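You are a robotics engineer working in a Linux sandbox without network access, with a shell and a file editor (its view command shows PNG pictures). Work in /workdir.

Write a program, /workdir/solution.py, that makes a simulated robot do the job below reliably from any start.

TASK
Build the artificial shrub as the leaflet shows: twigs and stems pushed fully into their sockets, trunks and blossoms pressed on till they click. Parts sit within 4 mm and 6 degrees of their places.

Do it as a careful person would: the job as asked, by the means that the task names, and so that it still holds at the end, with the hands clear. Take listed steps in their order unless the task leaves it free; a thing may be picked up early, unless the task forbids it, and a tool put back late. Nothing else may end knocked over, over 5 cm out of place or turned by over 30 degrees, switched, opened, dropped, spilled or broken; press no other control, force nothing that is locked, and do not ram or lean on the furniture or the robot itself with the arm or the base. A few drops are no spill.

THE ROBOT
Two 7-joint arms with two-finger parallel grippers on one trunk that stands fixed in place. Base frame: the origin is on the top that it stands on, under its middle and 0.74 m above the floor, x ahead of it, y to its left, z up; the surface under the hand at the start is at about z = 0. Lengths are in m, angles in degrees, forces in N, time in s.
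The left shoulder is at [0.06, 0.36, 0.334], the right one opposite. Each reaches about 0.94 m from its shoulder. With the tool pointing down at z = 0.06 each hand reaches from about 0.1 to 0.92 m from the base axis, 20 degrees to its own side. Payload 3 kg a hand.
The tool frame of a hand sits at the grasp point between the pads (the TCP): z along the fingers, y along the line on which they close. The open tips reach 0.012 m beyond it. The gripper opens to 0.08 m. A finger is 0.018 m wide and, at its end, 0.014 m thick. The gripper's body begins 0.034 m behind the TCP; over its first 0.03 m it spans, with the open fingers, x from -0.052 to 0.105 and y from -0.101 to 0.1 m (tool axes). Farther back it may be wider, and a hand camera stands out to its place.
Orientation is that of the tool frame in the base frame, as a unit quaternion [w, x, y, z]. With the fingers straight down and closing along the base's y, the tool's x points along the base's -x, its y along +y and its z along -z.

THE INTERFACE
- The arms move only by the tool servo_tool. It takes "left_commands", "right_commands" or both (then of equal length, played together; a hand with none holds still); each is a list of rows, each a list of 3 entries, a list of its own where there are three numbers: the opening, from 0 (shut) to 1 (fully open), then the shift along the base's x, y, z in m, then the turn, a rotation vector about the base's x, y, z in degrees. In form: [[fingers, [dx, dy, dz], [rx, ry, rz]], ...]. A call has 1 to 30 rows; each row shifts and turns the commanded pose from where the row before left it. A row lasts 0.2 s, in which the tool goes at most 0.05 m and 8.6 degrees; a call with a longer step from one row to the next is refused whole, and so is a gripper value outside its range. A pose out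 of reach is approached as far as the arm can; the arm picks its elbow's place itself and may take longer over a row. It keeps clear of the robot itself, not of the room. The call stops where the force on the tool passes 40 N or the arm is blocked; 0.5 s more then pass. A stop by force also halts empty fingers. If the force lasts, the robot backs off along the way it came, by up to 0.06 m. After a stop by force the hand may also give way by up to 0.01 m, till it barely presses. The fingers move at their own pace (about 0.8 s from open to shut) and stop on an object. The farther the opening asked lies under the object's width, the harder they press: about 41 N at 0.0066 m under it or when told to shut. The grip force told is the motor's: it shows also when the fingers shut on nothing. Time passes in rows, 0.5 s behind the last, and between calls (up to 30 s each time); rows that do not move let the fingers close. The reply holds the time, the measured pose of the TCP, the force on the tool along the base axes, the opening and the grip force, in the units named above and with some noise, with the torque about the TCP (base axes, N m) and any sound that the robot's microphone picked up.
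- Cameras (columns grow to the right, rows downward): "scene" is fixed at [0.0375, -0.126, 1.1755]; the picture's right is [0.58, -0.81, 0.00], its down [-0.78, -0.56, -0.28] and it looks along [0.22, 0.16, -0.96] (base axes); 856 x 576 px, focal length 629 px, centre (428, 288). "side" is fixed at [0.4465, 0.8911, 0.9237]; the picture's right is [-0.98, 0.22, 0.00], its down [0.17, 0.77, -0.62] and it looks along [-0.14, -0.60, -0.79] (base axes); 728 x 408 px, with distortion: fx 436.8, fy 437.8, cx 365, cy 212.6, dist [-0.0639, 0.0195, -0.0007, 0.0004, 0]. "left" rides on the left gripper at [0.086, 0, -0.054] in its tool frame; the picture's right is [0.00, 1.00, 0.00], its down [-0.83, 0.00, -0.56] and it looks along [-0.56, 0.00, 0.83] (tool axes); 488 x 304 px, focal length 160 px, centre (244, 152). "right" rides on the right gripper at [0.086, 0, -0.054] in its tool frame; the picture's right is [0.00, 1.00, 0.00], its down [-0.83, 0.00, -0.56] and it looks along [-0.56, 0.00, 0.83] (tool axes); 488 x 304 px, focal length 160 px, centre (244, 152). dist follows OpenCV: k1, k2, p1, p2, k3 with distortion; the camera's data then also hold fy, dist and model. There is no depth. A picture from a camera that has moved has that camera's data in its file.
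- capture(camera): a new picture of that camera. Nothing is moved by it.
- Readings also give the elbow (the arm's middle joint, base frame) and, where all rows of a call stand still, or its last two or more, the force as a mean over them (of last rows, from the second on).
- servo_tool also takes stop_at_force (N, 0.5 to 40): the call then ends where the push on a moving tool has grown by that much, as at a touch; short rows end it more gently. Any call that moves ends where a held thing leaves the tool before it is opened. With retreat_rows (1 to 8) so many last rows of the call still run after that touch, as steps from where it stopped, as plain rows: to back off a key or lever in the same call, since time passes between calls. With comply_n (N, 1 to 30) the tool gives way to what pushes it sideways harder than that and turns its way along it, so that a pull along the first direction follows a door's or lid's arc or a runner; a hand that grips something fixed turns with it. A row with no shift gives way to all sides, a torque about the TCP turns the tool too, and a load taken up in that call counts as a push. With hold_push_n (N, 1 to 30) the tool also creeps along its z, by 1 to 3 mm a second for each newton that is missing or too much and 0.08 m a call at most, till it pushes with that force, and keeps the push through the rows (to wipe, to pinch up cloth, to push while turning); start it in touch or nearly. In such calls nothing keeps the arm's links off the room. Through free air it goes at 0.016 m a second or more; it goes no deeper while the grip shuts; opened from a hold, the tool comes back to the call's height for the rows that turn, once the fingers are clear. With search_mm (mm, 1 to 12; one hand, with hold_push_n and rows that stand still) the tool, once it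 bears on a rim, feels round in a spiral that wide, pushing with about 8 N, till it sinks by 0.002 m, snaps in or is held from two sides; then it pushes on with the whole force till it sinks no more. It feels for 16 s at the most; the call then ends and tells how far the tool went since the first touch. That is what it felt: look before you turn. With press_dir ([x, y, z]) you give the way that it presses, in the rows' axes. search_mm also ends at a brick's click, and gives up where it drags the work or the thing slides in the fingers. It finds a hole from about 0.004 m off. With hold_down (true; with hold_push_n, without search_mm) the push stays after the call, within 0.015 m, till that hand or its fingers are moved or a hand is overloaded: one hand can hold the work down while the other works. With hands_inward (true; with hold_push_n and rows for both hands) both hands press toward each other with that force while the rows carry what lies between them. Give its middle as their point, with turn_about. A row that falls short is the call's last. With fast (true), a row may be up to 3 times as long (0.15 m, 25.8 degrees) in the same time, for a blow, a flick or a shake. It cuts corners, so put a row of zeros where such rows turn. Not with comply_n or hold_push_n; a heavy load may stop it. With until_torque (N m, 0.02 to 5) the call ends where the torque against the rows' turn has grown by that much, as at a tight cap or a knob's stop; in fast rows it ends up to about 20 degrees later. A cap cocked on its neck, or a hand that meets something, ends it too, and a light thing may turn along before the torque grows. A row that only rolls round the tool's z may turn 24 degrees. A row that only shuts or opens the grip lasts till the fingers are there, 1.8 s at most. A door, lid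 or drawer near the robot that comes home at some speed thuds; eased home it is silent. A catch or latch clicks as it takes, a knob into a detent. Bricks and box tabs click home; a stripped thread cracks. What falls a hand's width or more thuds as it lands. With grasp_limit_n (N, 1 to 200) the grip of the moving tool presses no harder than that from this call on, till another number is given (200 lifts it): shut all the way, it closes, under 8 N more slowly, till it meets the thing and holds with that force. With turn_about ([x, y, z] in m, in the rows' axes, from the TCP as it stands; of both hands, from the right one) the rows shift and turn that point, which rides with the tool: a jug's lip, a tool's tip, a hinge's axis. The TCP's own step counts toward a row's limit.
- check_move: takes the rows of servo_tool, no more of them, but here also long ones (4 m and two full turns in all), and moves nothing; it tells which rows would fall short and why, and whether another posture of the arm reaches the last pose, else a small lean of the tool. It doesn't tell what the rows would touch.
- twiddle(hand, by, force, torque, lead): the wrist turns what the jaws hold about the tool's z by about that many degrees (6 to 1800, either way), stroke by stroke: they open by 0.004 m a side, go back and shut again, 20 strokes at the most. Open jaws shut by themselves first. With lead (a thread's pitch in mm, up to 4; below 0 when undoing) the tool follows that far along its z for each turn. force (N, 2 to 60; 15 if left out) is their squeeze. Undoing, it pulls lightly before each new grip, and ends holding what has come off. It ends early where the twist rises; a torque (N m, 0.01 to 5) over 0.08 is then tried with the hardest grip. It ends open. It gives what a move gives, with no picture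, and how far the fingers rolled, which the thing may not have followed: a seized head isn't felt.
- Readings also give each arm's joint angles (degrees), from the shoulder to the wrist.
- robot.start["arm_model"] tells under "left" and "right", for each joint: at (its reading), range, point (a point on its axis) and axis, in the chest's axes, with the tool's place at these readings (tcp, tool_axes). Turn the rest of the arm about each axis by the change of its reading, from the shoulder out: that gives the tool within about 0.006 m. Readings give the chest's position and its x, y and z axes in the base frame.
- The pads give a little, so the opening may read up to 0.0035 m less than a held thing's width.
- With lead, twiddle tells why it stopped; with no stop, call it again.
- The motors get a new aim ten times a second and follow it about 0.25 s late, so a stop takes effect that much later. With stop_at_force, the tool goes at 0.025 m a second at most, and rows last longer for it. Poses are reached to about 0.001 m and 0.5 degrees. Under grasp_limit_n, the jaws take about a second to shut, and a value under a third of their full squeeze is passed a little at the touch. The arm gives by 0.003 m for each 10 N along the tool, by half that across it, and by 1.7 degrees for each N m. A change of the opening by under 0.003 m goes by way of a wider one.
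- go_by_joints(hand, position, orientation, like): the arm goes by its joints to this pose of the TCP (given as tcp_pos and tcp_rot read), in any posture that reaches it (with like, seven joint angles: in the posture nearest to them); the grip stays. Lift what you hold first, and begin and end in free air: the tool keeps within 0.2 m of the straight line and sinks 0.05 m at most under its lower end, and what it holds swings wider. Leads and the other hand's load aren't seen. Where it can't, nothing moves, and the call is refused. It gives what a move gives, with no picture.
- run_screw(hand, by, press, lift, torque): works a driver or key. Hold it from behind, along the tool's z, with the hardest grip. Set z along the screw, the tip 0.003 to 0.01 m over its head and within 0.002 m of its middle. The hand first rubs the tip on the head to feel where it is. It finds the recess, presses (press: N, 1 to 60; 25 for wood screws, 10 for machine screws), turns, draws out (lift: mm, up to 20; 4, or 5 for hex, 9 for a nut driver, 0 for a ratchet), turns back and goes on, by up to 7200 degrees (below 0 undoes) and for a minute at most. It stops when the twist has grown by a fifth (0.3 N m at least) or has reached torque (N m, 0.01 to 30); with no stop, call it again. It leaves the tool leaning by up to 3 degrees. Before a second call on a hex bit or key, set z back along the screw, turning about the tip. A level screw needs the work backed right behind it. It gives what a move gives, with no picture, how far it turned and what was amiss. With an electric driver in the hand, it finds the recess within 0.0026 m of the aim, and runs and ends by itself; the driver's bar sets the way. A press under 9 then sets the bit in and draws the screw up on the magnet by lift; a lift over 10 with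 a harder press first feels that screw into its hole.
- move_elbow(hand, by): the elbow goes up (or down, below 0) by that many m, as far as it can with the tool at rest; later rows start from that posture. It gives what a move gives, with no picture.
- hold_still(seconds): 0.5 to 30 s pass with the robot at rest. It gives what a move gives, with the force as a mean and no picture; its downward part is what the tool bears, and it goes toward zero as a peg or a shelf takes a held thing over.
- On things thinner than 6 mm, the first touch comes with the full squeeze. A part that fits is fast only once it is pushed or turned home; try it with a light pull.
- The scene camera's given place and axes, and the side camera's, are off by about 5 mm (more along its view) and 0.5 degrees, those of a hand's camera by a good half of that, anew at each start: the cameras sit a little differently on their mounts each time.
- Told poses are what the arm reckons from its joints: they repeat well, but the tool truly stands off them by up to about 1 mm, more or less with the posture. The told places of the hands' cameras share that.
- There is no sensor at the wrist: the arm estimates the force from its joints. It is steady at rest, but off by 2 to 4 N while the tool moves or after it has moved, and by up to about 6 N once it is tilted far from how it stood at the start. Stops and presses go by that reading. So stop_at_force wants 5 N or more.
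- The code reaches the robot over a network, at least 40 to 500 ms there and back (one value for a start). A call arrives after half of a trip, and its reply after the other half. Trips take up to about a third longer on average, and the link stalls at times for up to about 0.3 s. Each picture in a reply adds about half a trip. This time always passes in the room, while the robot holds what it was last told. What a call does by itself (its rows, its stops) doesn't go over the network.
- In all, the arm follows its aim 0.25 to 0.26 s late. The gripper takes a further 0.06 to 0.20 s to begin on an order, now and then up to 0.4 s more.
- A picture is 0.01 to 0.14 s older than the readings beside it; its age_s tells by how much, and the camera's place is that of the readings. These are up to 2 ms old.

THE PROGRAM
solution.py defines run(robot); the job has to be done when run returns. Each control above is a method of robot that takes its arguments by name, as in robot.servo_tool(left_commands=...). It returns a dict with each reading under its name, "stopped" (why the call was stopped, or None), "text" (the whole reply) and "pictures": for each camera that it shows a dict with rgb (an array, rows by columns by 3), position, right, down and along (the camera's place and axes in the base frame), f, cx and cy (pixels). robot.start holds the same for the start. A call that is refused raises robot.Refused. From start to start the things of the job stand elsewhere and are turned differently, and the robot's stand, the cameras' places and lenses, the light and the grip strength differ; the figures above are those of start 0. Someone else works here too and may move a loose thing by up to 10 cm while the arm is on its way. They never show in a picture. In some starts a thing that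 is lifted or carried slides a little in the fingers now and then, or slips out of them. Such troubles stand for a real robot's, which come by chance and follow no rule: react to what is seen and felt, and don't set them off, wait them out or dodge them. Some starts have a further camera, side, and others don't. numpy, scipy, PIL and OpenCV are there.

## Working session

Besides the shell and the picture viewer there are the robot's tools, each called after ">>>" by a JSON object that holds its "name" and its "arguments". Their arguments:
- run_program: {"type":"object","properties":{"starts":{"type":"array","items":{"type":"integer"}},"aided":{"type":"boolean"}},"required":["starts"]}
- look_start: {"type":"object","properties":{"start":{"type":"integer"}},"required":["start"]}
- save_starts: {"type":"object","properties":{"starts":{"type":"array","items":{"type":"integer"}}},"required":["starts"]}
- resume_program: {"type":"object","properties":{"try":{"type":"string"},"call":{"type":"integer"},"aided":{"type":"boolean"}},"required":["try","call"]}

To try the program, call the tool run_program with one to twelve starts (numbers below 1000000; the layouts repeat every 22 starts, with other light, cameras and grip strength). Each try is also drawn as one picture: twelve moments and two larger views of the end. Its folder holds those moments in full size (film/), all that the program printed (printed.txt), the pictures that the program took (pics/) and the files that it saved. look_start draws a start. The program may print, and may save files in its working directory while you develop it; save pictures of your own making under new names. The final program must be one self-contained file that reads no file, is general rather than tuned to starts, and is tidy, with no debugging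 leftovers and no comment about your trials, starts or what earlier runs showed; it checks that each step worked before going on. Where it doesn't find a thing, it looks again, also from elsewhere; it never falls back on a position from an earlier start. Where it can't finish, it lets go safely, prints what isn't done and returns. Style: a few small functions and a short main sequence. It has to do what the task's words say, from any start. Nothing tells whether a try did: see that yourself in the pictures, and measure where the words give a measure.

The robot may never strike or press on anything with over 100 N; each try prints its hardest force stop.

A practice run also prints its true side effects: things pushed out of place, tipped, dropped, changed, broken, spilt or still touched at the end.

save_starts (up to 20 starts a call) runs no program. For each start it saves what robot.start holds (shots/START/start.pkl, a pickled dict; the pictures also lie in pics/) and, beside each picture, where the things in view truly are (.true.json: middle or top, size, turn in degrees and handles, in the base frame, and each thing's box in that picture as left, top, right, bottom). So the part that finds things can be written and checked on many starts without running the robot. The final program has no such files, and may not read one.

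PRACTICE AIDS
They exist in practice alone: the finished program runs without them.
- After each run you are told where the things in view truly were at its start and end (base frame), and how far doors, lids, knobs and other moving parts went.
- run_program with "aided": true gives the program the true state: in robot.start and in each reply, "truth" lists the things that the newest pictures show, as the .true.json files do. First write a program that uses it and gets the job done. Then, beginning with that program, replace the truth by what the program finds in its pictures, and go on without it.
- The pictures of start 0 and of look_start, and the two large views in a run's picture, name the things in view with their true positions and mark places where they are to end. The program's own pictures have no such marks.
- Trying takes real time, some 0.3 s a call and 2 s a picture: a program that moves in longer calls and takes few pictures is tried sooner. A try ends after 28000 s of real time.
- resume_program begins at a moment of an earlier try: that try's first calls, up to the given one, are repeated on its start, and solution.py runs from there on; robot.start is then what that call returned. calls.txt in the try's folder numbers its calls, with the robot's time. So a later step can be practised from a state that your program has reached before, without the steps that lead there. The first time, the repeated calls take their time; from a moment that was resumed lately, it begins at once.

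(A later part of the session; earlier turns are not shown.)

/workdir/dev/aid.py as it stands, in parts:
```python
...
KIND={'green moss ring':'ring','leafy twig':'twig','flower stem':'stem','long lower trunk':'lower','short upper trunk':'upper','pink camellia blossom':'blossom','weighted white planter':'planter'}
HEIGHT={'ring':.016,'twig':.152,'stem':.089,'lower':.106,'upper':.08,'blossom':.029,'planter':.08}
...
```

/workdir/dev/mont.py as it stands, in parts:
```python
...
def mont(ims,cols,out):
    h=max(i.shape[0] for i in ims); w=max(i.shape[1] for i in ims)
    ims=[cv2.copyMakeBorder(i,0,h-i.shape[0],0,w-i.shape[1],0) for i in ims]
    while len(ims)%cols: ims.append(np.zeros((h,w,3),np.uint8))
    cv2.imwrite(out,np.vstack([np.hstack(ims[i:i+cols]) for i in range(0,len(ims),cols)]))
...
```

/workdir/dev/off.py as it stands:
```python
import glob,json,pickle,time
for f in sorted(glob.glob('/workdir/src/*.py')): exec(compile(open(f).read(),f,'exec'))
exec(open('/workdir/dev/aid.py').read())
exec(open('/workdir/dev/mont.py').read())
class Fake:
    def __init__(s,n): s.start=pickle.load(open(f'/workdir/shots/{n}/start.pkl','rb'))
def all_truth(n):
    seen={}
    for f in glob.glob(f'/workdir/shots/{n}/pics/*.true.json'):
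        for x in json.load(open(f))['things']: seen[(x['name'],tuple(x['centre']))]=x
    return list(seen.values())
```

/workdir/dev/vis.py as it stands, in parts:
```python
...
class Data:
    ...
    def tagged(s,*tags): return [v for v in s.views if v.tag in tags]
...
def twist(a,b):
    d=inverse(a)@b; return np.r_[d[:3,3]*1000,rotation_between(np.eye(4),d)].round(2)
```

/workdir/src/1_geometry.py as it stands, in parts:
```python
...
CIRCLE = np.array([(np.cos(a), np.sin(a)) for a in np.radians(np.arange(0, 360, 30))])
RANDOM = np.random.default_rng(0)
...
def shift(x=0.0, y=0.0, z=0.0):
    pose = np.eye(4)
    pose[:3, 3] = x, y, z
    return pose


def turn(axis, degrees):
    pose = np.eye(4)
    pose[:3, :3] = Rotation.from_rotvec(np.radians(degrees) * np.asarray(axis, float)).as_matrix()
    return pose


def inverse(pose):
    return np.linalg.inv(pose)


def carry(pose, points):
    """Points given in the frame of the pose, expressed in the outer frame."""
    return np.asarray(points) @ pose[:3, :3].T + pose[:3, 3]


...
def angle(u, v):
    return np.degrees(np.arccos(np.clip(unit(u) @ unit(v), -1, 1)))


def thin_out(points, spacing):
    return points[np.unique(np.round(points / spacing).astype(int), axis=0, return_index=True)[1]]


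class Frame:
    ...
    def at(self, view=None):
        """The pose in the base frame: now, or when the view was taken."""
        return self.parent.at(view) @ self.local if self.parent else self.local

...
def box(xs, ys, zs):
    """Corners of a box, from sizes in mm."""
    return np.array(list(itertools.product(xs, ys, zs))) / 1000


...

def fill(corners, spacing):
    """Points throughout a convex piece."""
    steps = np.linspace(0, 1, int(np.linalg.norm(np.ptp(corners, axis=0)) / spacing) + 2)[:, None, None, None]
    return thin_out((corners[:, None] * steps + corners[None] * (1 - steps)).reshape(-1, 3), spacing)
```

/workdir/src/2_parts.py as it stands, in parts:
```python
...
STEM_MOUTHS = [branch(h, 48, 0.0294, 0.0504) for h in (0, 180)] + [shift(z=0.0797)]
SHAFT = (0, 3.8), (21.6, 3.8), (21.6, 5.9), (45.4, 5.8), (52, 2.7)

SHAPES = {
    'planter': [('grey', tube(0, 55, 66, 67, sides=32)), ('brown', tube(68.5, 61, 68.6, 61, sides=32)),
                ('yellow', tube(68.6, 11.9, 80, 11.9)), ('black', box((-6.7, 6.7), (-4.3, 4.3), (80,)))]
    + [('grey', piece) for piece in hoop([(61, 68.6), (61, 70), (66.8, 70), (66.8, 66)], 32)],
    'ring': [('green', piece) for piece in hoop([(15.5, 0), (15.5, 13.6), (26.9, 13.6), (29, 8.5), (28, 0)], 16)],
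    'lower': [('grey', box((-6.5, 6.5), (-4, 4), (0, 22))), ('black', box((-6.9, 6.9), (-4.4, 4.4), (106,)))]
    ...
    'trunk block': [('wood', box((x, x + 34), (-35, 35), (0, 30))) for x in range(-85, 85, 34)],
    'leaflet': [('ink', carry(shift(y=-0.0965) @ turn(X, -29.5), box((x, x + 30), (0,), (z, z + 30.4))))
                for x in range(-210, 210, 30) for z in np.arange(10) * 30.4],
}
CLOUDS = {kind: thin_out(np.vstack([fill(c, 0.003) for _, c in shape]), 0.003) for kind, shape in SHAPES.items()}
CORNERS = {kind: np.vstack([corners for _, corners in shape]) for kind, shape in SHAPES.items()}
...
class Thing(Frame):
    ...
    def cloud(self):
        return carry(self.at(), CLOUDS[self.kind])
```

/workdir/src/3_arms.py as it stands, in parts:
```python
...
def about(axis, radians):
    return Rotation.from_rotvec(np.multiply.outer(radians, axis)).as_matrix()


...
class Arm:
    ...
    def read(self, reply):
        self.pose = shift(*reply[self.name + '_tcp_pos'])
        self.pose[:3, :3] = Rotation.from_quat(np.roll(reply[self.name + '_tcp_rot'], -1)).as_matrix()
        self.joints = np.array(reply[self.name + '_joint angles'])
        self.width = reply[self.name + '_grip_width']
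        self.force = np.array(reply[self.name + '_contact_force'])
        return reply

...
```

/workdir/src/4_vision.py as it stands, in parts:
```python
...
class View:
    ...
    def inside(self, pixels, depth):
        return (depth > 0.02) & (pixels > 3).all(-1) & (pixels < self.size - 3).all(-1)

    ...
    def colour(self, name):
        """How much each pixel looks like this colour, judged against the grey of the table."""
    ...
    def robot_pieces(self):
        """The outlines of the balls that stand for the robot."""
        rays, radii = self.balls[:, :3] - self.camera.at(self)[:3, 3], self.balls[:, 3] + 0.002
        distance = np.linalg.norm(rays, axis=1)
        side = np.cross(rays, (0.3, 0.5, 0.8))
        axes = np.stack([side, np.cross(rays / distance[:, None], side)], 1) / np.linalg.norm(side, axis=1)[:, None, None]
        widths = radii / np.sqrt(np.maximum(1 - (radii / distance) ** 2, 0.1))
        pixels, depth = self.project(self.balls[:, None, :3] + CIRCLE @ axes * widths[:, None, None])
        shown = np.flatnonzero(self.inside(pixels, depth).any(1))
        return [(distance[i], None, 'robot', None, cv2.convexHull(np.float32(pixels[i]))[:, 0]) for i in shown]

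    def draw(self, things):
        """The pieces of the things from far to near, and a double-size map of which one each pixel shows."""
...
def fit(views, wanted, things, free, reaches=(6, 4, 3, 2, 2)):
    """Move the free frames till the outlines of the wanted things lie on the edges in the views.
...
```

View /workdir/tmp/a.png

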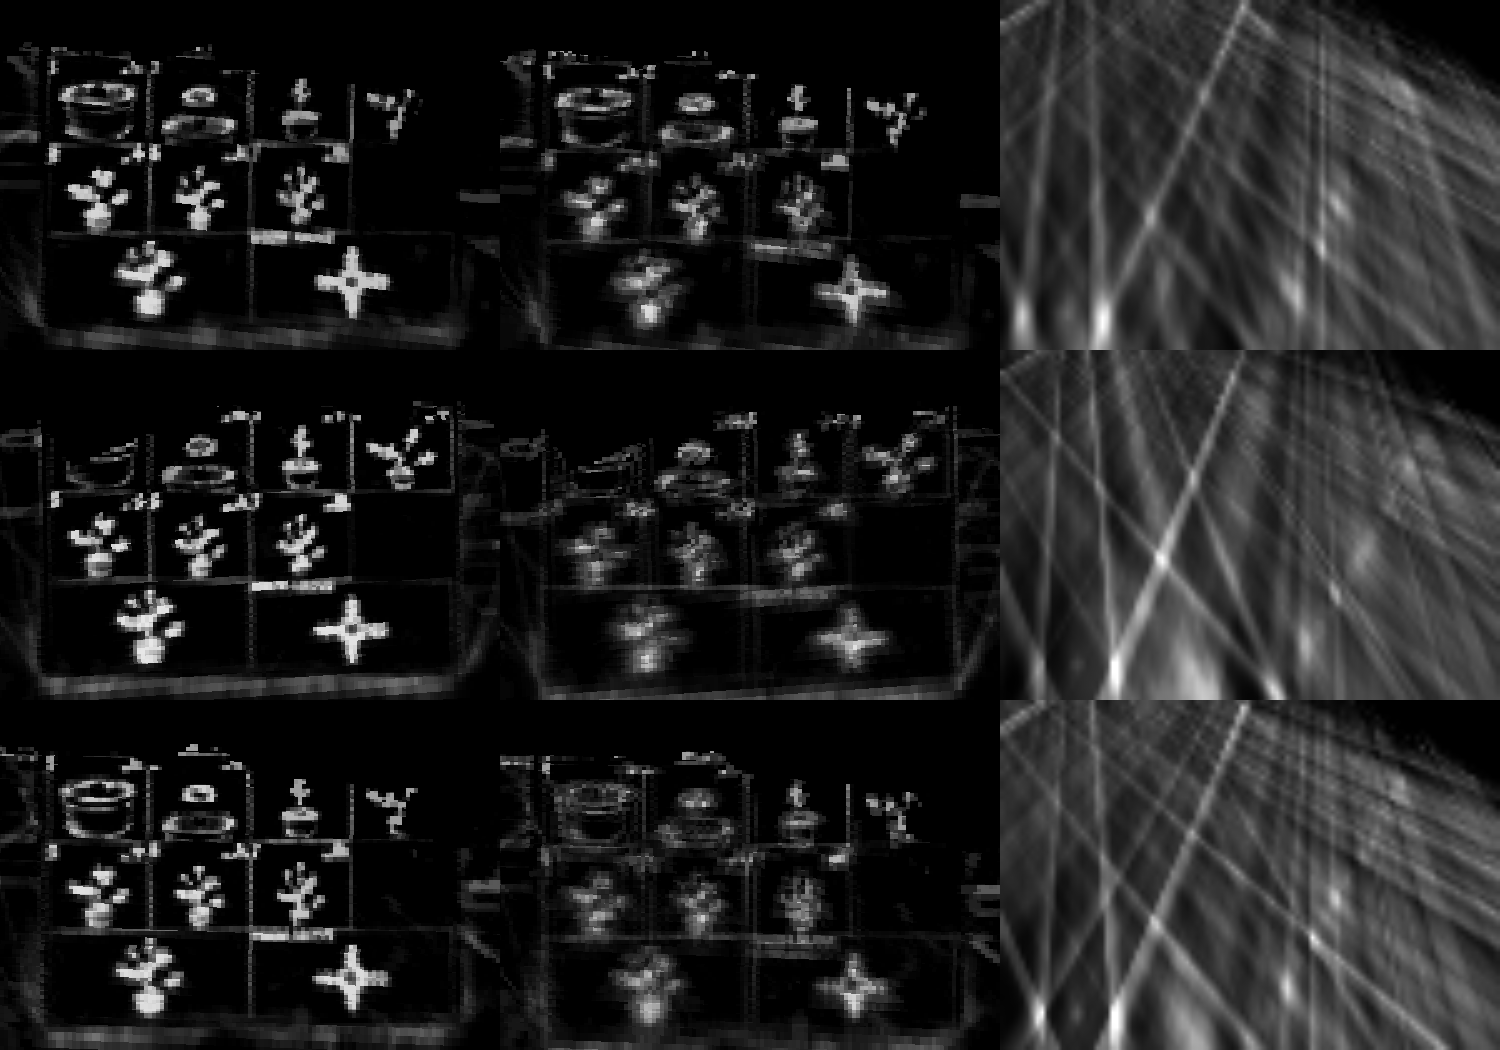

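```bash
cd /workdir && python3 - <<'E'
s=open('src/2_parts.py').read()
a=s.index("    'leaflet': ["); b=s.index("}\nCLOUDS")
s=s[:a]+'''    'leaflet': [('grey', carry(PAGE, box((x, x + 35), (0,), (z, z + 38)))) for x in range(-210, 210, 35) for z in range(0, 304, 38)]
    + [('ink', carry(PAGE, box((x - w, x + w), (0,), zs))) for x, w, zs in FIGURES],
'''+s[b:]
s=s.replace("SHAFT = (0",'''PAGE = shift(y=-0.0965) @ turn(X, -29.5)
FIGURES = [(x, 9, (102, 152)) for x in (-152, -50, 51)] + [(-100, 12, (18, 80)), (102, 5, (20, 80)),
                                                          (102, 32, (44, 54)), (43, 38, (90, 96))]
SHAFT = (0''')
s=s.replace('''CLOUDS = {kind: thin_out(np.vstack([fill(c, 0.003) for _, c in shape]), 0.003) for kind, shape in SHAPES.items()}''',
'''CLOUDS = {kind: thin_out(np.vstack([fill(c, 0.003) for _, c in shape]), 0.003) for kind, shape in SHAPES.items()}''')
open('src/2_parts.py','w').write(s)
s=open('src/1_geometry.py').read()
a=s.index('def fill(')
s=s[:a]+'''def fill(corners, spacing):
    """Points throughout a convex piece."""
    for _ in range(2 if len(corners) <= 8 else 1):
        steps = np.linspace(0, 1, int(np.linalg.norm(np.ptp(corners, axis=0)) / spacing) + 2)[:, None, None, None]
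        seeds = corners[::len(corners) // 64 + 1]
        corners = thin_out((seeds[:, None] * steps + seeds[None] * (1 - steps)).reshape(-1, 3), spacing)
    return corners


'''
open('src/1_geometry.py','w').write(s)
E
cat > src/5_finding.py <<'E'
# ---------------------------------------------------------------- finding

CHANNELS = 'green', 'bark', 'pink', 'warm', 'ink'
TABLE = np.array([(-0.04, -0.8, -0.004), (0.7, 0.8, 0.172)])
STOCK = {'planter': 1, 'twig': 4, 'ring': 1, 'stem': 3, 'blossom': 3, 'twig block': 1, 'stem block': 1,
         'trunk block': 1, 'lower': 1, 'upper': 1, 'leaflet': 1}
PARTS = 'ring', 'lower', 'twig', 'upper', 'stem', 'blossom'


def template(kind):
    """Points on a thing and beside it, with the channel that each is looked up in and its weight."""
    channel_of = {'green': 0, 'brown': 3 if kind == 'planter' else 1, 'pink': 2, 'wood': 3, 'ink': 4}
    pieces = [(fill(corners, 0.004), channel_of[colour]) for colour, corners in SHAPES[kind] if colour in channel_of]
    body = np.vstack([np.c_[points, np.full(len(points), channel)] for points, channel in pieces])
    if kind == 'blossom':
        body = body[body[:, 3] == 2]
    on = RANDOM.permutation(body)[:240]
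    beside = body[RANDOM.integers(len(body), size=8000)]
    beside[:, :2] += 0.014 * CIRCLE[RANDOM.integers(12, size=8000)]
    beside = beside[cKDTree(body[:, :3]).query(beside[:, :3])[0] > 0.009][:160]
    weights = np.r_[np.full(len(on), 1 / len(on)), np.full(len(beside), -1 / len(beside))]
    return np.vstack([on, beside])[:, :3], np.vstack([on, beside])[:, 3].astype(int), weights


TEMPLATES = {kind: template(kind) for kind in SHAPES}


class Volume:
    """How much each place in a box looks like each colour, in all the views in which nothing known hides it."""
    STEP = 0.004

    def __init__(self, views, known, box=TABLE):
        self.origin, self.size = box[0], np.round((box[1] - box[0]) / self.STEP).astype(int)
        sums = np.zeros((2, *self.size[::-1], 3), np.float32)
        for view in views:
            clear = cv2.erode(np.float32(view.draw(known)[1][::2, ::2] < 0), np.ones((3, 3)))
            layers = [np.log(view.colour(name) * 0.85 + 0.15) * clear for name in CHANNELS] + [clear]
            images = cv2.merge(layers[:3]), cv2.merge(layers[3:])
            lens = np.c_[np.diag((view.focal, view.focal, 0))[:, :2], (*view.centre - 0.5, 1), 0 * Z]
            matrix = lens @ inverse(view.camera.at(view)) @ shift(*self.origin) @ np.diag((self.STEP,) * 3 + (1,))
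            depth = matrix[2, 0] * np.arange(self.size[0]) + matrix[2, 1] * np.arange(self.size[1])[:, None]
            for k in range(self.size[2]):
                plane = np.c_[matrix[:, :2], matrix[:, 3] + k * matrix[:, 2]]
                for total, image in zip(sums[:, k], images):
                    layer = cv2.warpPerspective(image, plane, self.size[:2], flags=cv2.INTER_LINEAR | cv2.WARP_INVERSE_MAP)
                    cv2.accumulate(layer, total, np.uint8(depth + plane[2, 2] > 0.03))
        seen = sums[1, ..., 2:]
        logs = (np.concatenate([sums[0], sums[1, ..., :2]], 3) - 0.6) / (seen + 0.3)
        self.values = np.where(seen > 1.9, (np.exp(logs) - 0.15) / 0.85, 0)

    def cells(self, points):
        index = np.clip(((points - self.origin) / self.STEP + 0.5).astype(int), 0, self.size - 1)
        return index[..., 2], index[..., 1], index[..., 0]

    def erase(self, thing):
        """Take out what a thing accounts for."""
        around = thin_out(thing.cloud(), self.STEP)[:, None] + np.mgrid[-1:2, -1:2, -1:2].reshape(3, -1).T * 0.006
        self.values[self.cells(around)] = 0

    def score(self, kind, turns, places):
        """How well the kind of thing fits at each of these poses."""
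        points, channels, weights = TEMPLATES[kind]
        points = points @ np.swapaxes(turns, -1, -2) + places[..., None, :]
        return self.values[(*self.cells(points), channels)] @ weights

    def search(self, kind):
        """The best fitting thing of a kind that rests on something, and its score."""
        points, channels, weights = TEMPLATES[kind]
        main = np.bincount(channels[weights > 0]).argmax()
        anchors, corners = points[(channels == main) & (weights > 0)], thin_out(CORNERS[kind], 0.006)
        middle, count = anchors.mean(0), 5000
        hot = np.argwhere(self.values[..., main] > 0.4)[:, ::-1] * self.STEP + self.origin
        if not len(hot):
            return None, 0
        tumbles = (np.arange(count) % 2 == 0) & (kind in PARTS)
        turns = np.where(tumbles[:, None, None], Rotation.random(count, RANDOM).as_matrix(), about(Z, RANDOM.uniform(0, 7, count)))
        places = RANDOM.choice(hot, count) - np.einsum('nij,nj->ni', turns, RANDOM.choice(anchors, count))
        places[:, 2] = -(turns[:, 2] @ corners.T).min(1)
        scores = self.score(kind, turns, places)
        for step, scale in enumerate(np.geomspace(1, 0.08, 22)):
            keep = np.argsort(-scores)[:max(int(120 * 0.87 ** step), 10)]
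            turns, places, scores, tumbles = turns[keep], places[keep], scores[keep], tumbles[keep]
            noise = RANDOM.normal(0, scale, (2, 12, len(keep), 3))
            spins = noise[0] * np.where(tumbles[:, None], 0.3, Z * (0.4 if kind in PARTS else 0.12))
            new_turns = Rotation.from_rotvec(spins.reshape(-1, 3)).as_matrix().reshape(12, -1, 3, 3) @ turns
            new_places = places + (turns - new_turns) @ middle + noise[1] * 0.008
            lowest = (new_turns[..., 2, :] @ corners.T).min(2) + new_places[..., 2]
            new_places[..., 2] += np.clip(lowest, 0, 0.07 * (kind in PARTS)) - lowest
            new_scores = self.score(kind, new_turns, new_places) - 0.03 * tumbles
            best = new_scores.argmax(0), np.arange(len(keep))
            better = new_scores[best] > scores
            for old, new in ((turns, new_turns), (places, new_places), (scores, new_scores)):
                old[better] = new[best][better]
        pose = shift(*places[scores.argmax()])
        pose[:3, :3] = turns[scores.argmax()]
        return Thing(kind, pose), scores.max()


E
cat > dev/f1.py <<'E'
exec(open('/workdir/dev/vis.py').read())
import sys
KIND2={**KIND,**{k:k for k in('twig block','stem block','trunk block','leaflet')}}
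def compare(th,truth):
    c=th.at()[:3,3]+th.at()[:3,2]*HEIGHT.get(th.kind,0)/2
    t=min((t for t in truth if KIND2.get(t['name'])==th.kind),key=lambda t:np.linalg.norm((t['centre']-c)[:2]),default=None)
    if not t: return 'none'
    e=(c-t['centre'])*1000; yaw=np.degrees(np.arctan2(th.at()[1,0],th.at()[0,0])); per={'leaflet':360,'ring':1,'blossom':1,'planter':1}.get(th.kind,180)
    return '(%.0f,%.0f,%.0f y%.0f t%.0f/%d)'%(e[0],e[1],e[2]*(th.kind in HEIGHT),(yaw-t['yaw']+per/2)%per-per/2,angle(th.at()[:3,2],Z),t['tilt'])
if __name__=='__main__':
  for run in sys.argv[1:]:
    d=Data(run); vs=d.tagged('survey'); t=time.time()
    V=Volume(vs,[]); pot,s=V.search('planter'); print(run,'pot %.2f'%s,compare(pot,d.truth),end=' ')
    fit(vs,[pot],[pot],{pot:((5,5,.01),.001),**{a.camera:(4,.5) for a in d.arms.values()}},(5,4,3,2,2)); print(compare(pot,d.truth),'%.1fs'%(time.time()-t))
    V=Volume(vs,[pot]); V.erase(pot)
    for k,n in STOCK.items():
        if k=='planter': continue
        print(' ',k,end=' ')
        for i in range(n):
            th,s=V.search(k); print('%.2f'%s,compare(th,d.truth),end=' '); V.erase(th)
        print('[%.2f]'%V.search(k)[1],end='')
    print(' %.1fs'%(time.time()-t))
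E
python3 dev/f1.py 022_start28 022_start29 021_start20
```

```text
022_start28 pot 0.72 (-5,2,-0 y-0 t0/0) (0,1,0 y-0 t0/0) 3.1s
  twig 0.45 (-0,1,3 y-5 t0/0) 0.44 (0,0,3 y-3 t0/0) 0.43 (1,-0,-1 y-5 t0/0) 0.40 (-0,1,4 y-17 t0/0) [0.23]  ring 0.24 (390,563,46 y-0 t66/0) [0.14]  stem 0.16 (105,322,-10 y-32 t119/0) 0.15 (95,365,-1 y-22 t0/0) 0.12 (37,488,11 y-44 t0/0) [0.12]  blossom 0.66 (-1,3,1 y0 t0/0) 0.64 (-1,3,1 y0 t0/0) 0.62 (-0,1,1 y0 t0/0) [0.54]  twig block 0.41 (-615,373,-0 y74 t0/0) [0.46]  stem block 0.45 (107,574,-0 y18 t0/0) [0.43]  trunk block 0.72 (-3,3,-0 y-0 t0/0) [0.33]  lower 0.55 (-0,1,1 y7 t0/0) [0.36]  upper 0.52 (1,-1,1 y-9 t0/0) [0.24]  leaflet 0.15 (-74,343,-0 y26 t0/0) [0.12] 11.2s
022_start29 pot 0.79 (3,-5,-0 y0 t0/0) (1,-1,0 y0 t0/0) 2.4s
  twig 0.45 (2,-1,1 y2 t0/0) 0.44 (1,4,1 y-1 t0/0) 0.43 (-0,-2,1 y-1 t0/0) 0.38 (2,3,5 y-11 t0/0) [0.26]  ring 0.75 (3,-1,3 y-0 t0/0) [0.28]  stem 0.44 (2,-2,-0 y-1 t0/0) 0.43 (1,-1,-0 y-0 t0/0) 0.43 (3,-1,1 y2 t0/0) [0.15]  blossom 0.71 (2,-1,0 y0 t0/0) 0.71 (1,-1,-0 y0 t0/0) 0.67 (3,-2,1 y0 t0/0) [0.25]  twig block 0.67 (0,2,-0 y-0 t0/0) [0.65]  stem block 0.84 (1,-1,-0 y-0 t0/0) [0.44]  trunk block 0.69 (-4,3,-0 y-3 t0/0) [0.35]  lower 0.40 (-1,2,3 y-4 t113/113) [0.29]  upper 0.48 (2,-1,-0 y-6 t0/0) [0.27]  leaflet 0.38 (-0,-2,-0 y-0 t0/0) [0.09] 10.2s
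021_start20 pot 0.76 (-2,-0,0 y-0 t0/0) (-1,-0,-0 y-0 t0/0) 2.5s
  twig 0.45 (2,0,3 y6 t0/0) 0.44 (-2,-4,3 y7 t0/0) 0.44 (-1,0,1 y4 t0/0) 0.41 (-2,0,3 y-10 t0/0) [0.29]  ring 0.75 (0,-2,4 y0 t0/0) [0.29]  stem 0.56 (-0,-1,1 y0 t0/0) 0.49 (-0,1,-1 y-0 t0/0) 0.40 (-1,1,1 y1 t52/49) [0.25]  blossom 0.77 (-0,-2,1 y0 t0/0) 0.75 (-1,-0,-0 y0 t0/0) 0.75 (-1,-1,1 y-0 t0/0) [0.27]  twig block 0.66 (-1,-4,-0 y0 t0/0) [0.40]  stem block 0.59 (-1,0,-0 y-0 t0/0) [0.44]  trunk block 0.75 (-3,-0,-0 y-0 t0/0) [0.32]  lower 0.44 (-2,4,1 y4 t74/72) [0.33]  upper 0.54 (-2,-0,1 y4 t0/0) [0.24]  leaflet 0.43 (-3,1,-0 y1 t0/0) [0.09] 10.0s
```

```bash
cd /workdir && cat > tmp/a.py <<'E'
__name__='x'
exec(open('/workdir/dev/f1.py').read())
d=Data('022_start28'); vs=d.tagged('survey'); old={a:a.camera.local.copy() for a in d.arms.values()}
V=Volume(vs,[]); pot,s=V.search('planter'); print([(k,V.search(k)[1].round(2)) for k in STOCK])
print(fit(vs,[pot],[pot],{pot:((5,5,.01),.001),**{a.camera:(4,.5) for a in d.arms.values()}},(5,4,3,2,2))[0])
for a in old: print(twist(old[a],a.camera.local))
ims=[]
for v in vs[8:]:
    im=(255*(v.image[...,::-1]/255)**.6).astype(np.uint8).copy()
    lab=v.draw([pot])[1][::2,::2]>=0
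    im[cv2.morphologyEx(lab.astype(np.uint8),cv2.MORPH_GRADIENT,np.ones((2,2)))>0]=(255,255,0)
    ims.append(im)
mont(ims,4,'/workdir/tmp/a.png')
E
python3 tmp/a.py
```

```text
[('planter', np.float64(0.73)), ('twig', np.float64(0.43)), ('ring', np.float64(0.7)), ('stem', np.float64(0.41)), ('blossom', np.float64(0.66)), ('twig block', np.float64(0.5)), ('stem block', np.float64(0.7)), ('trunk block', np.float64(0.71)), ('lower', np.float64(0.5)), ('upper', np.float64(0.5)), ('leaflet', np.float64(0.29))]
0.4160916106782523
[-0.46  2.08 -2.61 -0.38 -0.17  0.11]
[ 5.71  1.8  -8.39 -0.05 -0.25  0.04]
```

View /workdir/tmp/a.png

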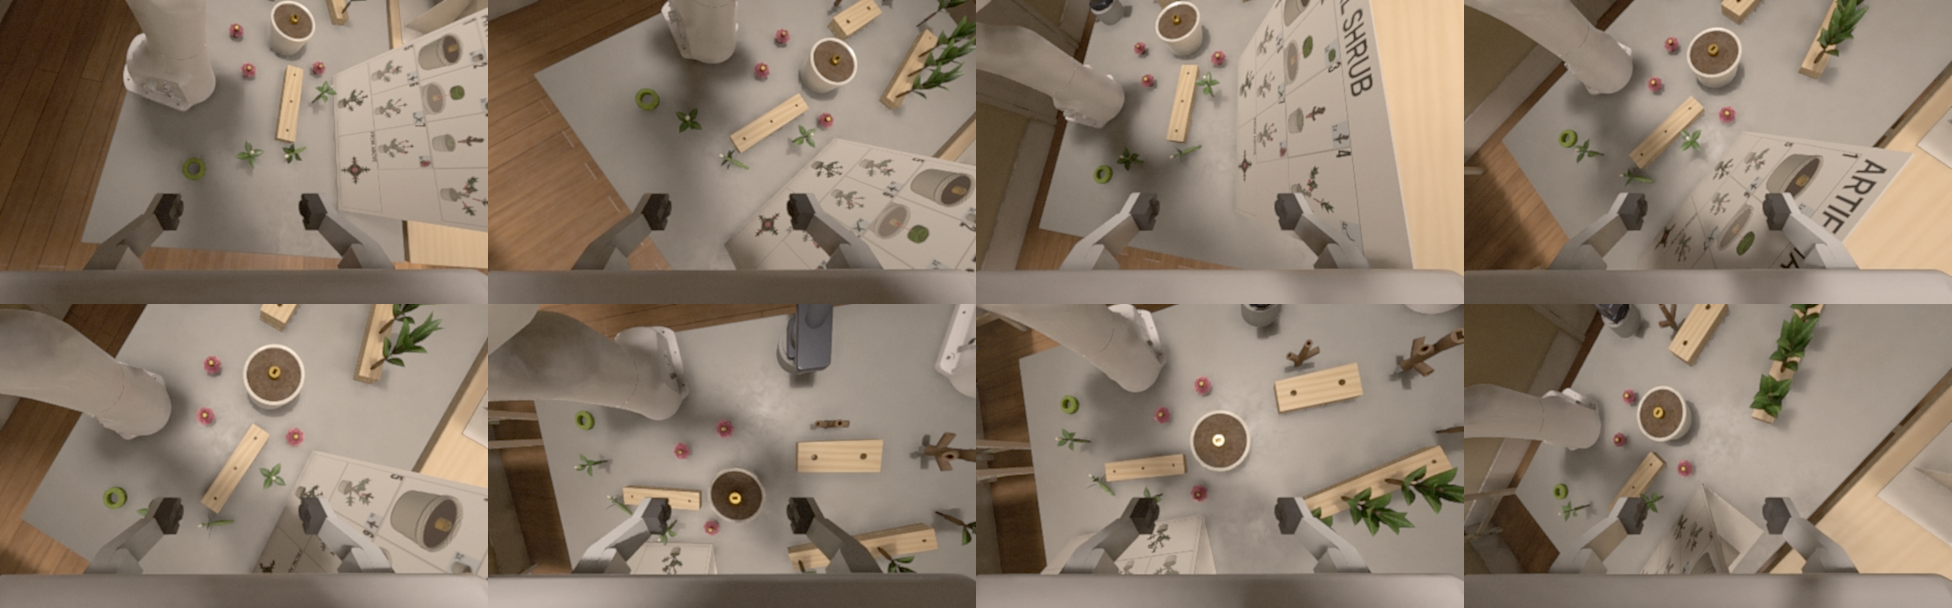

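```bash
cd /workdir && python3 - <<'E'
s=open('src/4_vision.py').read()
s=s.replace("shown = np.flatnonzero(self.inside(pixels, depth).any(1))","shown = np.flatnonzero(self.inside(pixels, depth).any(1) & (distance > np.maximum(radii, 0.035)))")
open('src/4_vision.py','w').write(s)
s=open('src/5_finding.py').read()
s=s.replace('''STOCK = {'planter': 1, 'twig': 4, 'ring': 1, 'stem': 3, 'blossom': 3, 'twig block': 1, 'stem block': 1,
         'trunk block': 1, 'lower': 1, 'upper': 1, 'leaflet': 1}
''','''STOCK = {'planter': 1, 'twig': 4, 'ring': 1, 'stem': 3, 'blossom': 3, 'twig block': 1, 'stem block': 1,
         'trunk block': 1, 'lower': 1, 'upper': 1, 'leaflet': 1}
USUAL_SCORE = {'planter': 0.75, 'twig': 0.42, 'ring': 0.75, 'stem': 0.45, 'blossom': 0.7, 'twig block': 0.75,
               'stem block': 0.75, 'trunk block': 0.75, 'lower': 0.48, 'upper': 0.52, 'leaflet': 0.35}
''')
s=s.rstrip()+'''

    def pick_out(self, kinds):
        """Things of these kinds, the best fitting first, as far as there are any."""
        found, best, kinds = [], {}, list(kinds)
        while kinds:
            for kind in set(kinds) - set(best):
                best[kind] = self.search(kind)
            kind = max(sorted(best), key=lambda k: best[k][1] / USUAL_SCORE[k])
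            thing, score = best.pop(kind)
            if score < 0.5 * USUAL_SCORE[kind]:
                break
            thing.score = score
            found.append(thing)
            kinds.remove(kind)
            self.erase(thing)
            best = {k: (t, s) for k, (t, s) in best.items()
                    if t is None or self.score(k, t.local[:3, :3], t.local[:3, 3]) > s - 0.02}
        return found


'''
open('src/5_finding.py','w').write(s)
s=open('dev/f1.py').read()
s=s[:s.index("if __name__")]+'''def stock(*ks): return [k for k in ks for _ in range(STOCK[k])]
def find_all(d,vs):
    cams={a.camera:(5,.4) for a in d.arms.values()}
    pot,=Volume(vs,[]).pick_out(['planter'])
    fit(vs,[pot],[pot],{pot:((5,5,.01),.001),**cams},(7,5,4,3,2,2)); things=[pot]
    for ks in(('twig','ring','stem','blossom'),('twig block','stem block','trunk block','lower','upper','leaflet')):
        V=Volume(vs,things)
        for t in things: V.erase(t)
        things+=V.pick_out(stock(*ks))
        if 'twig' in ks: fit(vs,things,things,{**{t:(3,5) for t in things},pot:((5,5,.01),.001),**cams},(3,2,2))
    return things,V
if __name__=='__main__':
  for run in sys.argv[1:]:
    d=Data(run); vs=d.tagged('survey'); t=time.time(); things,V=find_all(d,vs); t1=time.time()-t
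    print(run,len(things),'%.1fs'%t1,end=' ')
    for k in STOCK: print(k,*['%.2f%s'%(th.score,compare(th,d.truth)) for th in things if th.kind==k],end=' ')
    print()
'''
open('dev/f1.py','w').write(s)
E
export OMP_NUM_THREADS=1 OPENBLAS_NUM_THREADS=1
(python3 dev/f1.py 022_start28 022_start29 021_start20 020_start0 021_start7 022_start2 > tmp/o1 &  python3 dev/f1.py 022_start{13,3,8,11,17} > tmp/o2; wait); cat tmp/o1 tmp/o2
```

```text
022_start28 18 17.5s planter 0.72(1,-0,0 y-0 t0/0) twig 0.45(1,2,2 y0 t0/0) 0.44(2,1,1 y0 t0/0) 0.43(1,2,2 y-0 t0/0) 0.43(1,1,1 y0 t0/0) ring 0.74(1,-2,1 y-0 t2/0) stem 0.44(1,-1,1 y0 t0/0) 0.42(1,-2,1 y1 t0/0) 0.30(-119,-35,-16 y73 t81/0) blossom 0.71(-0,0,-0 y-0 t2/0) 0.71(1,-1,-1 y-0 t0/0) 0.71(0,-1,-0 y0 t3/0) twig block 0.76(1,5,-0 y0 t0/0) stem block 0.73(0,-6,-0 y-1 t0/0) trunk block 0.73(-2,1,-0 y-1 t0/0) lower 0.58(0,1,2 y2 t0/0) upper 0.51(0,2,4 y-4 t0/0) leaflet 0.38(0,-0,-0 y0 t0/0) 
022_start29 18 18.7s planter 0.79(1,0,0 y-0 t0/0) twig 0.45(1,-1,1 y-0 t0/0) 0.44(2,3,1 y0 t0/0) 0.43(-0,-1,19 y87 t1/0) 0.38(1,2,1 y-0 t0/0) ring 0.74(2,-1,1 y0 t1/0) stem 0.44(1,-2,1 y0 t0/0) 0.43(1,-1,1 y-0 t0/0) 0.43(1,-1,1 y-0 t0/0) blossom 0.71(0,-0,-0 y-0 t2/0) 0.71(2,-1,0 y-0 t2/0) 0.67(1,-2,0 y-0 t2/0) twig block 0.79(1,5,-0 y-0 t0/0) stem block 0.84(0,1,-0 y0 t0/0) trunk block 0.74(-3,4,-0 y-3 t0/0) lower 0.41(-1,2,1 y2 t115/113) upper 0.54(2,3,0 y-1 t0/0) leaflet 0.40(0,-1,-0 y0 t0/0) 
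021_start20 18 18.4s planter 0.76(0,-1,0 y-0 t0/0) twig 0.45(0,1,0 y-0 t0/0) 0.44(0,-0,1 y0 t0/0) 0.44(-1,-0,1 y-0 t0/0) 0.40(1,0,1 y-0 t0/0) ring 0.75(-1,-2,1 y0 t1/0) stem 0.56(-1,-0,0 y0 t0/0) 0.49(0,-1,1 y0 t0/0) 0.38(0,-1,1 y-0 t49/49) blossom 0.76(-0,-2,0 y-0 t1/0) 0.75(0,-2,0 y-0 t1/0) 0.75(-0,-1,-0 y-0 t0/0) twig block 0.82(2,4,-0 y0 t0/0) stem block 0.66(1,-4,-0 y-0 t0/0) trunk block 0.75(-3,-0,-0 y-0 t0/0) lower 0.45(-2,4,2 y3 t76/72) upper 0.56(2,0,1 y5 t0/0) leaflet 0.41(-2,-0,-0 y-0 t0/0) 
020_start0 18 22.9s planter 0.78(0,-0,0 y0 t0/0) twig 0.47(1,-0,1 y-0 t0/0) 0.45(1,0,1 y-0 t0/0) 0.45(0,-1,1 y-0 t0/0) 0.44(-0,1,1 y-0 t0/0) ring 0.72(0,-0,1 y-0 t1/0) stem 0.48(0,0,0 y-0 t0/0) 0.46(-0,-1,0 y0 t0/0) 0.44(1,-1,1 y-0 t0/0) blossom 0.72(1,-1,-0 y-0 t0/0) 0.70(1,-1,0 y-0 t1/0) 0.69(0,-1,0 y0 t2/0) twig block 0.81(1,-3,-0 y0 t0/0) stem block 0.79(2,-0,-0 y-0 t0/0) trunk block 0.71(-1,3,-0 y-1 t0/0) lower 0.48(-1,-1,0 y2 t0/0) upper 0.61(-1,-2,1 y3 t0/0) leaflet 0.40(-1,-0,-0 y-0 t0/0) 
021_start7 18 22.8s planter 0.80(0,-1,0 y0 t0/0) twig 0.46(1,-1,1 y-0 t0/0) 0.46(1,2,1 y0 t0/0) 0.44(-1,-1,1 y-0 t0/0) 0.37(1,1,1 y-0 t0/0) ring 0.76(1,-2,1 y-0 t0/0) stem 0.46(1,-2,1 y0 t0/0) 0.46(0,-1,1 y-0 t0/0) 0.45(0,-1,1 y-0 t0/0) blossom 0.72(1,-2,0 y0 t1/0) 0.71(-0,-1,-0 y-0 t2/0) 0.70(0,-2,1 y-0 t2/0) twig block 0.81(0,-1,-0 y-0 t0/0) stem block 0.82(0,-3,-0 y1 t0/0) trunk block 0.76(-2,2,-0 y-1 t0/0) lower 0.46(-1,-0,-0 y5 t114/113) upper 0.55(3,-1,0 y0 t0/0) leaflet 0.41(-1,-2,-0 y-0 t0/0) 
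022_start2 18 18.8s planter 0.74(0,-0,0 y0 t0/0) twig 0.48(0,-0,1 y-0 t0/0) 0.46(1,1,1 y-0 t0/0) 0.44(1,0,1 y-0 t0/0) 0.43(0,-0,1 y0 t0/0) ring 0.73(0,-1,1 y-0 t1/0) stem 0.54(-1,-0,0 y0 t0/0) 0.51(1,-1,1 y0 t0/0) 0.48(-0,-1,0 y-0 t1/0) blossom 0.74(1,-0,-0 y0 t1/0) 0.72(0,-0,-0 y-0 t1/0) 0.71(0,-0,0 y-0 t1/0) twig block 0.82(-0,2,-0 y0 t0/0) stem block 0.70(1,-4,-0 y0 t0/0) trunk block 0.74(-2,1,-0 y-1 t0/0) lower 0.58(-0,-0,1 y7 t0/0) upper 0.58(1,-0,2 y-0 t0/0) leaflet 0.42(-1,1,-0 y1 t0/0) 
022_start13 18 17.3s planter 0.76(-0,-0,0 y0 t0/0) twig 0.48(0,-1,1 y-0 t0/0) 0.47(-0,0,0 y0 t0/0) 0.45(0,-0,1 y-0 t0/0) 0.43(-0,-0,0 y-0 t0/0) ring 0.80(0,-1,2 y-0 t1/0) stem 0.53(-0,-0,1 y0 t0/0) 0.51(-1,-0,1 y-0 t0/0) 0.48(0,-1,1 y-0 t0/0) blossom 0.78(-0,-0,1 y-0 t1/0) 0.74(-0,-0,1 y0 t1/0) 0.74(0,-1,1 y0 t1/0) twig block 0.80(1,-2,-0 y-1 t0/0) stem block 0.82(-1,-2,-0 y0 t0/0) trunk block 0.79(-3,1,-0 y-1 t0/0) lower 0.57(0,-1,1 y-1 t0/0) upper 0.63(-0,-2,1 y-5 t0/0) leaflet 0.40(-1,1,-0 y0 t0/0) 
022_start3 18 19.2s planter 0.81(0,0,0 y0 t0/0) twig 0.47(1,1,1 y1 t0/0) 0.42(0,1,1 y-1 t0/0) 0.42(-1,0,19 y-88 t1/0) 0.41(0,0,1 y0 t0/0) ring 0.79(1,-1,1 y-0 t1/0) stem 0.53(-1,-0,0 y-0 t0/0) 0.50(0,-0,1 y-0 t0/0) 0.44(0,-1,1 y0 t0/0) blossom 0.76(0,-0,-0 y-0 t1/0) 0.71(-0,-0,0 y-0 t1/0) 0.70(1,-0,0 y0 t0/0) twig block 0.82(-1,-0,-0 y0 t0/0) stem block 0.81(-0,-1,-0 y-0 t0/0) trunk block 0.79(-3,3,-0 y-0 t0/0) lower 0.57(0,-1,2 y2 t0/0) upper 0.57(-2,-1,1 y4 t0/0) leaflet 0.39(-2,-0,-0 y0 t0/0) 
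022_start8 18 17.8s planter 0.76(1,0,0 y-0 t0/0) twig 0.48(0,1,1 y1 t0/0) 0.48(1,0,0 y0 t0/0) 0.47(1,2,1 y-0 t0/0) 0.44(-1,2,19 y-89 t2/0) ring 0.75(0,-0,1 y0 t1/0) stem 0.44(1,-0,0 y0 t0/0) 0.41(1,-1,0 y-0 t0/0) 0.34(1,-2,1 y-0 t0/0) blossom 0.73(-0,1,-0 y0 t1/0) 0.68(-0,-1,-1 y0 t1/0) 0.66(0,-2,-0 y0 t2/0) twig block 0.81(0,1,-0 y0 t0/0) stem block 0.83(2,-1,-0 y1 t0/0) trunk block 0.77(-2,3,-0 y-0 t0/0) lower 0.58(-1,-0,0 y2 t0/0) upper 0.58(1,1,0 y-3 t0/0) leaflet 0.44(0,1,-0 y0 t0/0) 
022_start11 18 21.8s planter 0.76(1,-1,0 y-0 t0/0) twig 0.46(3,2,1 y-0 t0/0) 0.46(2,1,1 y-0 t0/0) 0.45(-1,-2,20 y89 t1/0) 0.43(1,3,2 y-0 t0/0) ring 0.73(0,-3,2 y0 t1/0) stem 0.42(0,-2,1 y0 t0/0) 0.40(0,-4,2 y0 t0/0) 0.38(1,-3,1 y-0 t0/0) blossom 0.68(1,-2,-1 y0 t2/0) 0.66(1,-3,0 y-0 t3/0) 0.64(-1,-3,0 y-0 t1/0) twig block 0.80(1,5,-0 y1 t0/0) stem block 0.77(2,-1,-0 y-0 t0/0) trunk block 0.73(-2,3,-0 y-3 t0/0) lower 0.55(-1,2,1 y-2 t0/0) upper 0.55(2,3,3 y5 t0/0) leaflet 0.43(0,-2,-0 y-0 t0/0) 
022_start17 18 22.2s planter 0.73(0,-1,0 y0 t0/0) twig 0.46(1,3,1 y-0 t0/0) 0.44(2,1,1 y-1 t0/0) 0.42(2,1,1 y0 t0/0) 0.37(1,1,19 y90 t2/0) ring 0.70(-1,-2,1 y0 t2/0) stem 0.43(-1,-1,0 y-0 t0/0) 0.37(0,-2,1 y0 t1/0) 0.37(0,-3,1 y0 t0/0) blossom 0.67(-0,-3,-0 y-0 t2/0) 0.68(0,-2,-1 y-0 t2/0) 0.66(-1,-4,-1 y-0 t2/0) twig block 0.77(3,4,-0 y0 t0/0) stem block 0.80(0,0,-0 y-0 t0/0) trunk block 0.76(-2,3,-0 y-0 t0/0) lower 0.55(0,-0,2 y-1 t0/0) upper 0.54(-2,0,2 y-1 t0/0) leaflet 0.44(-2,-1,-0 y1 t0/0) 
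```

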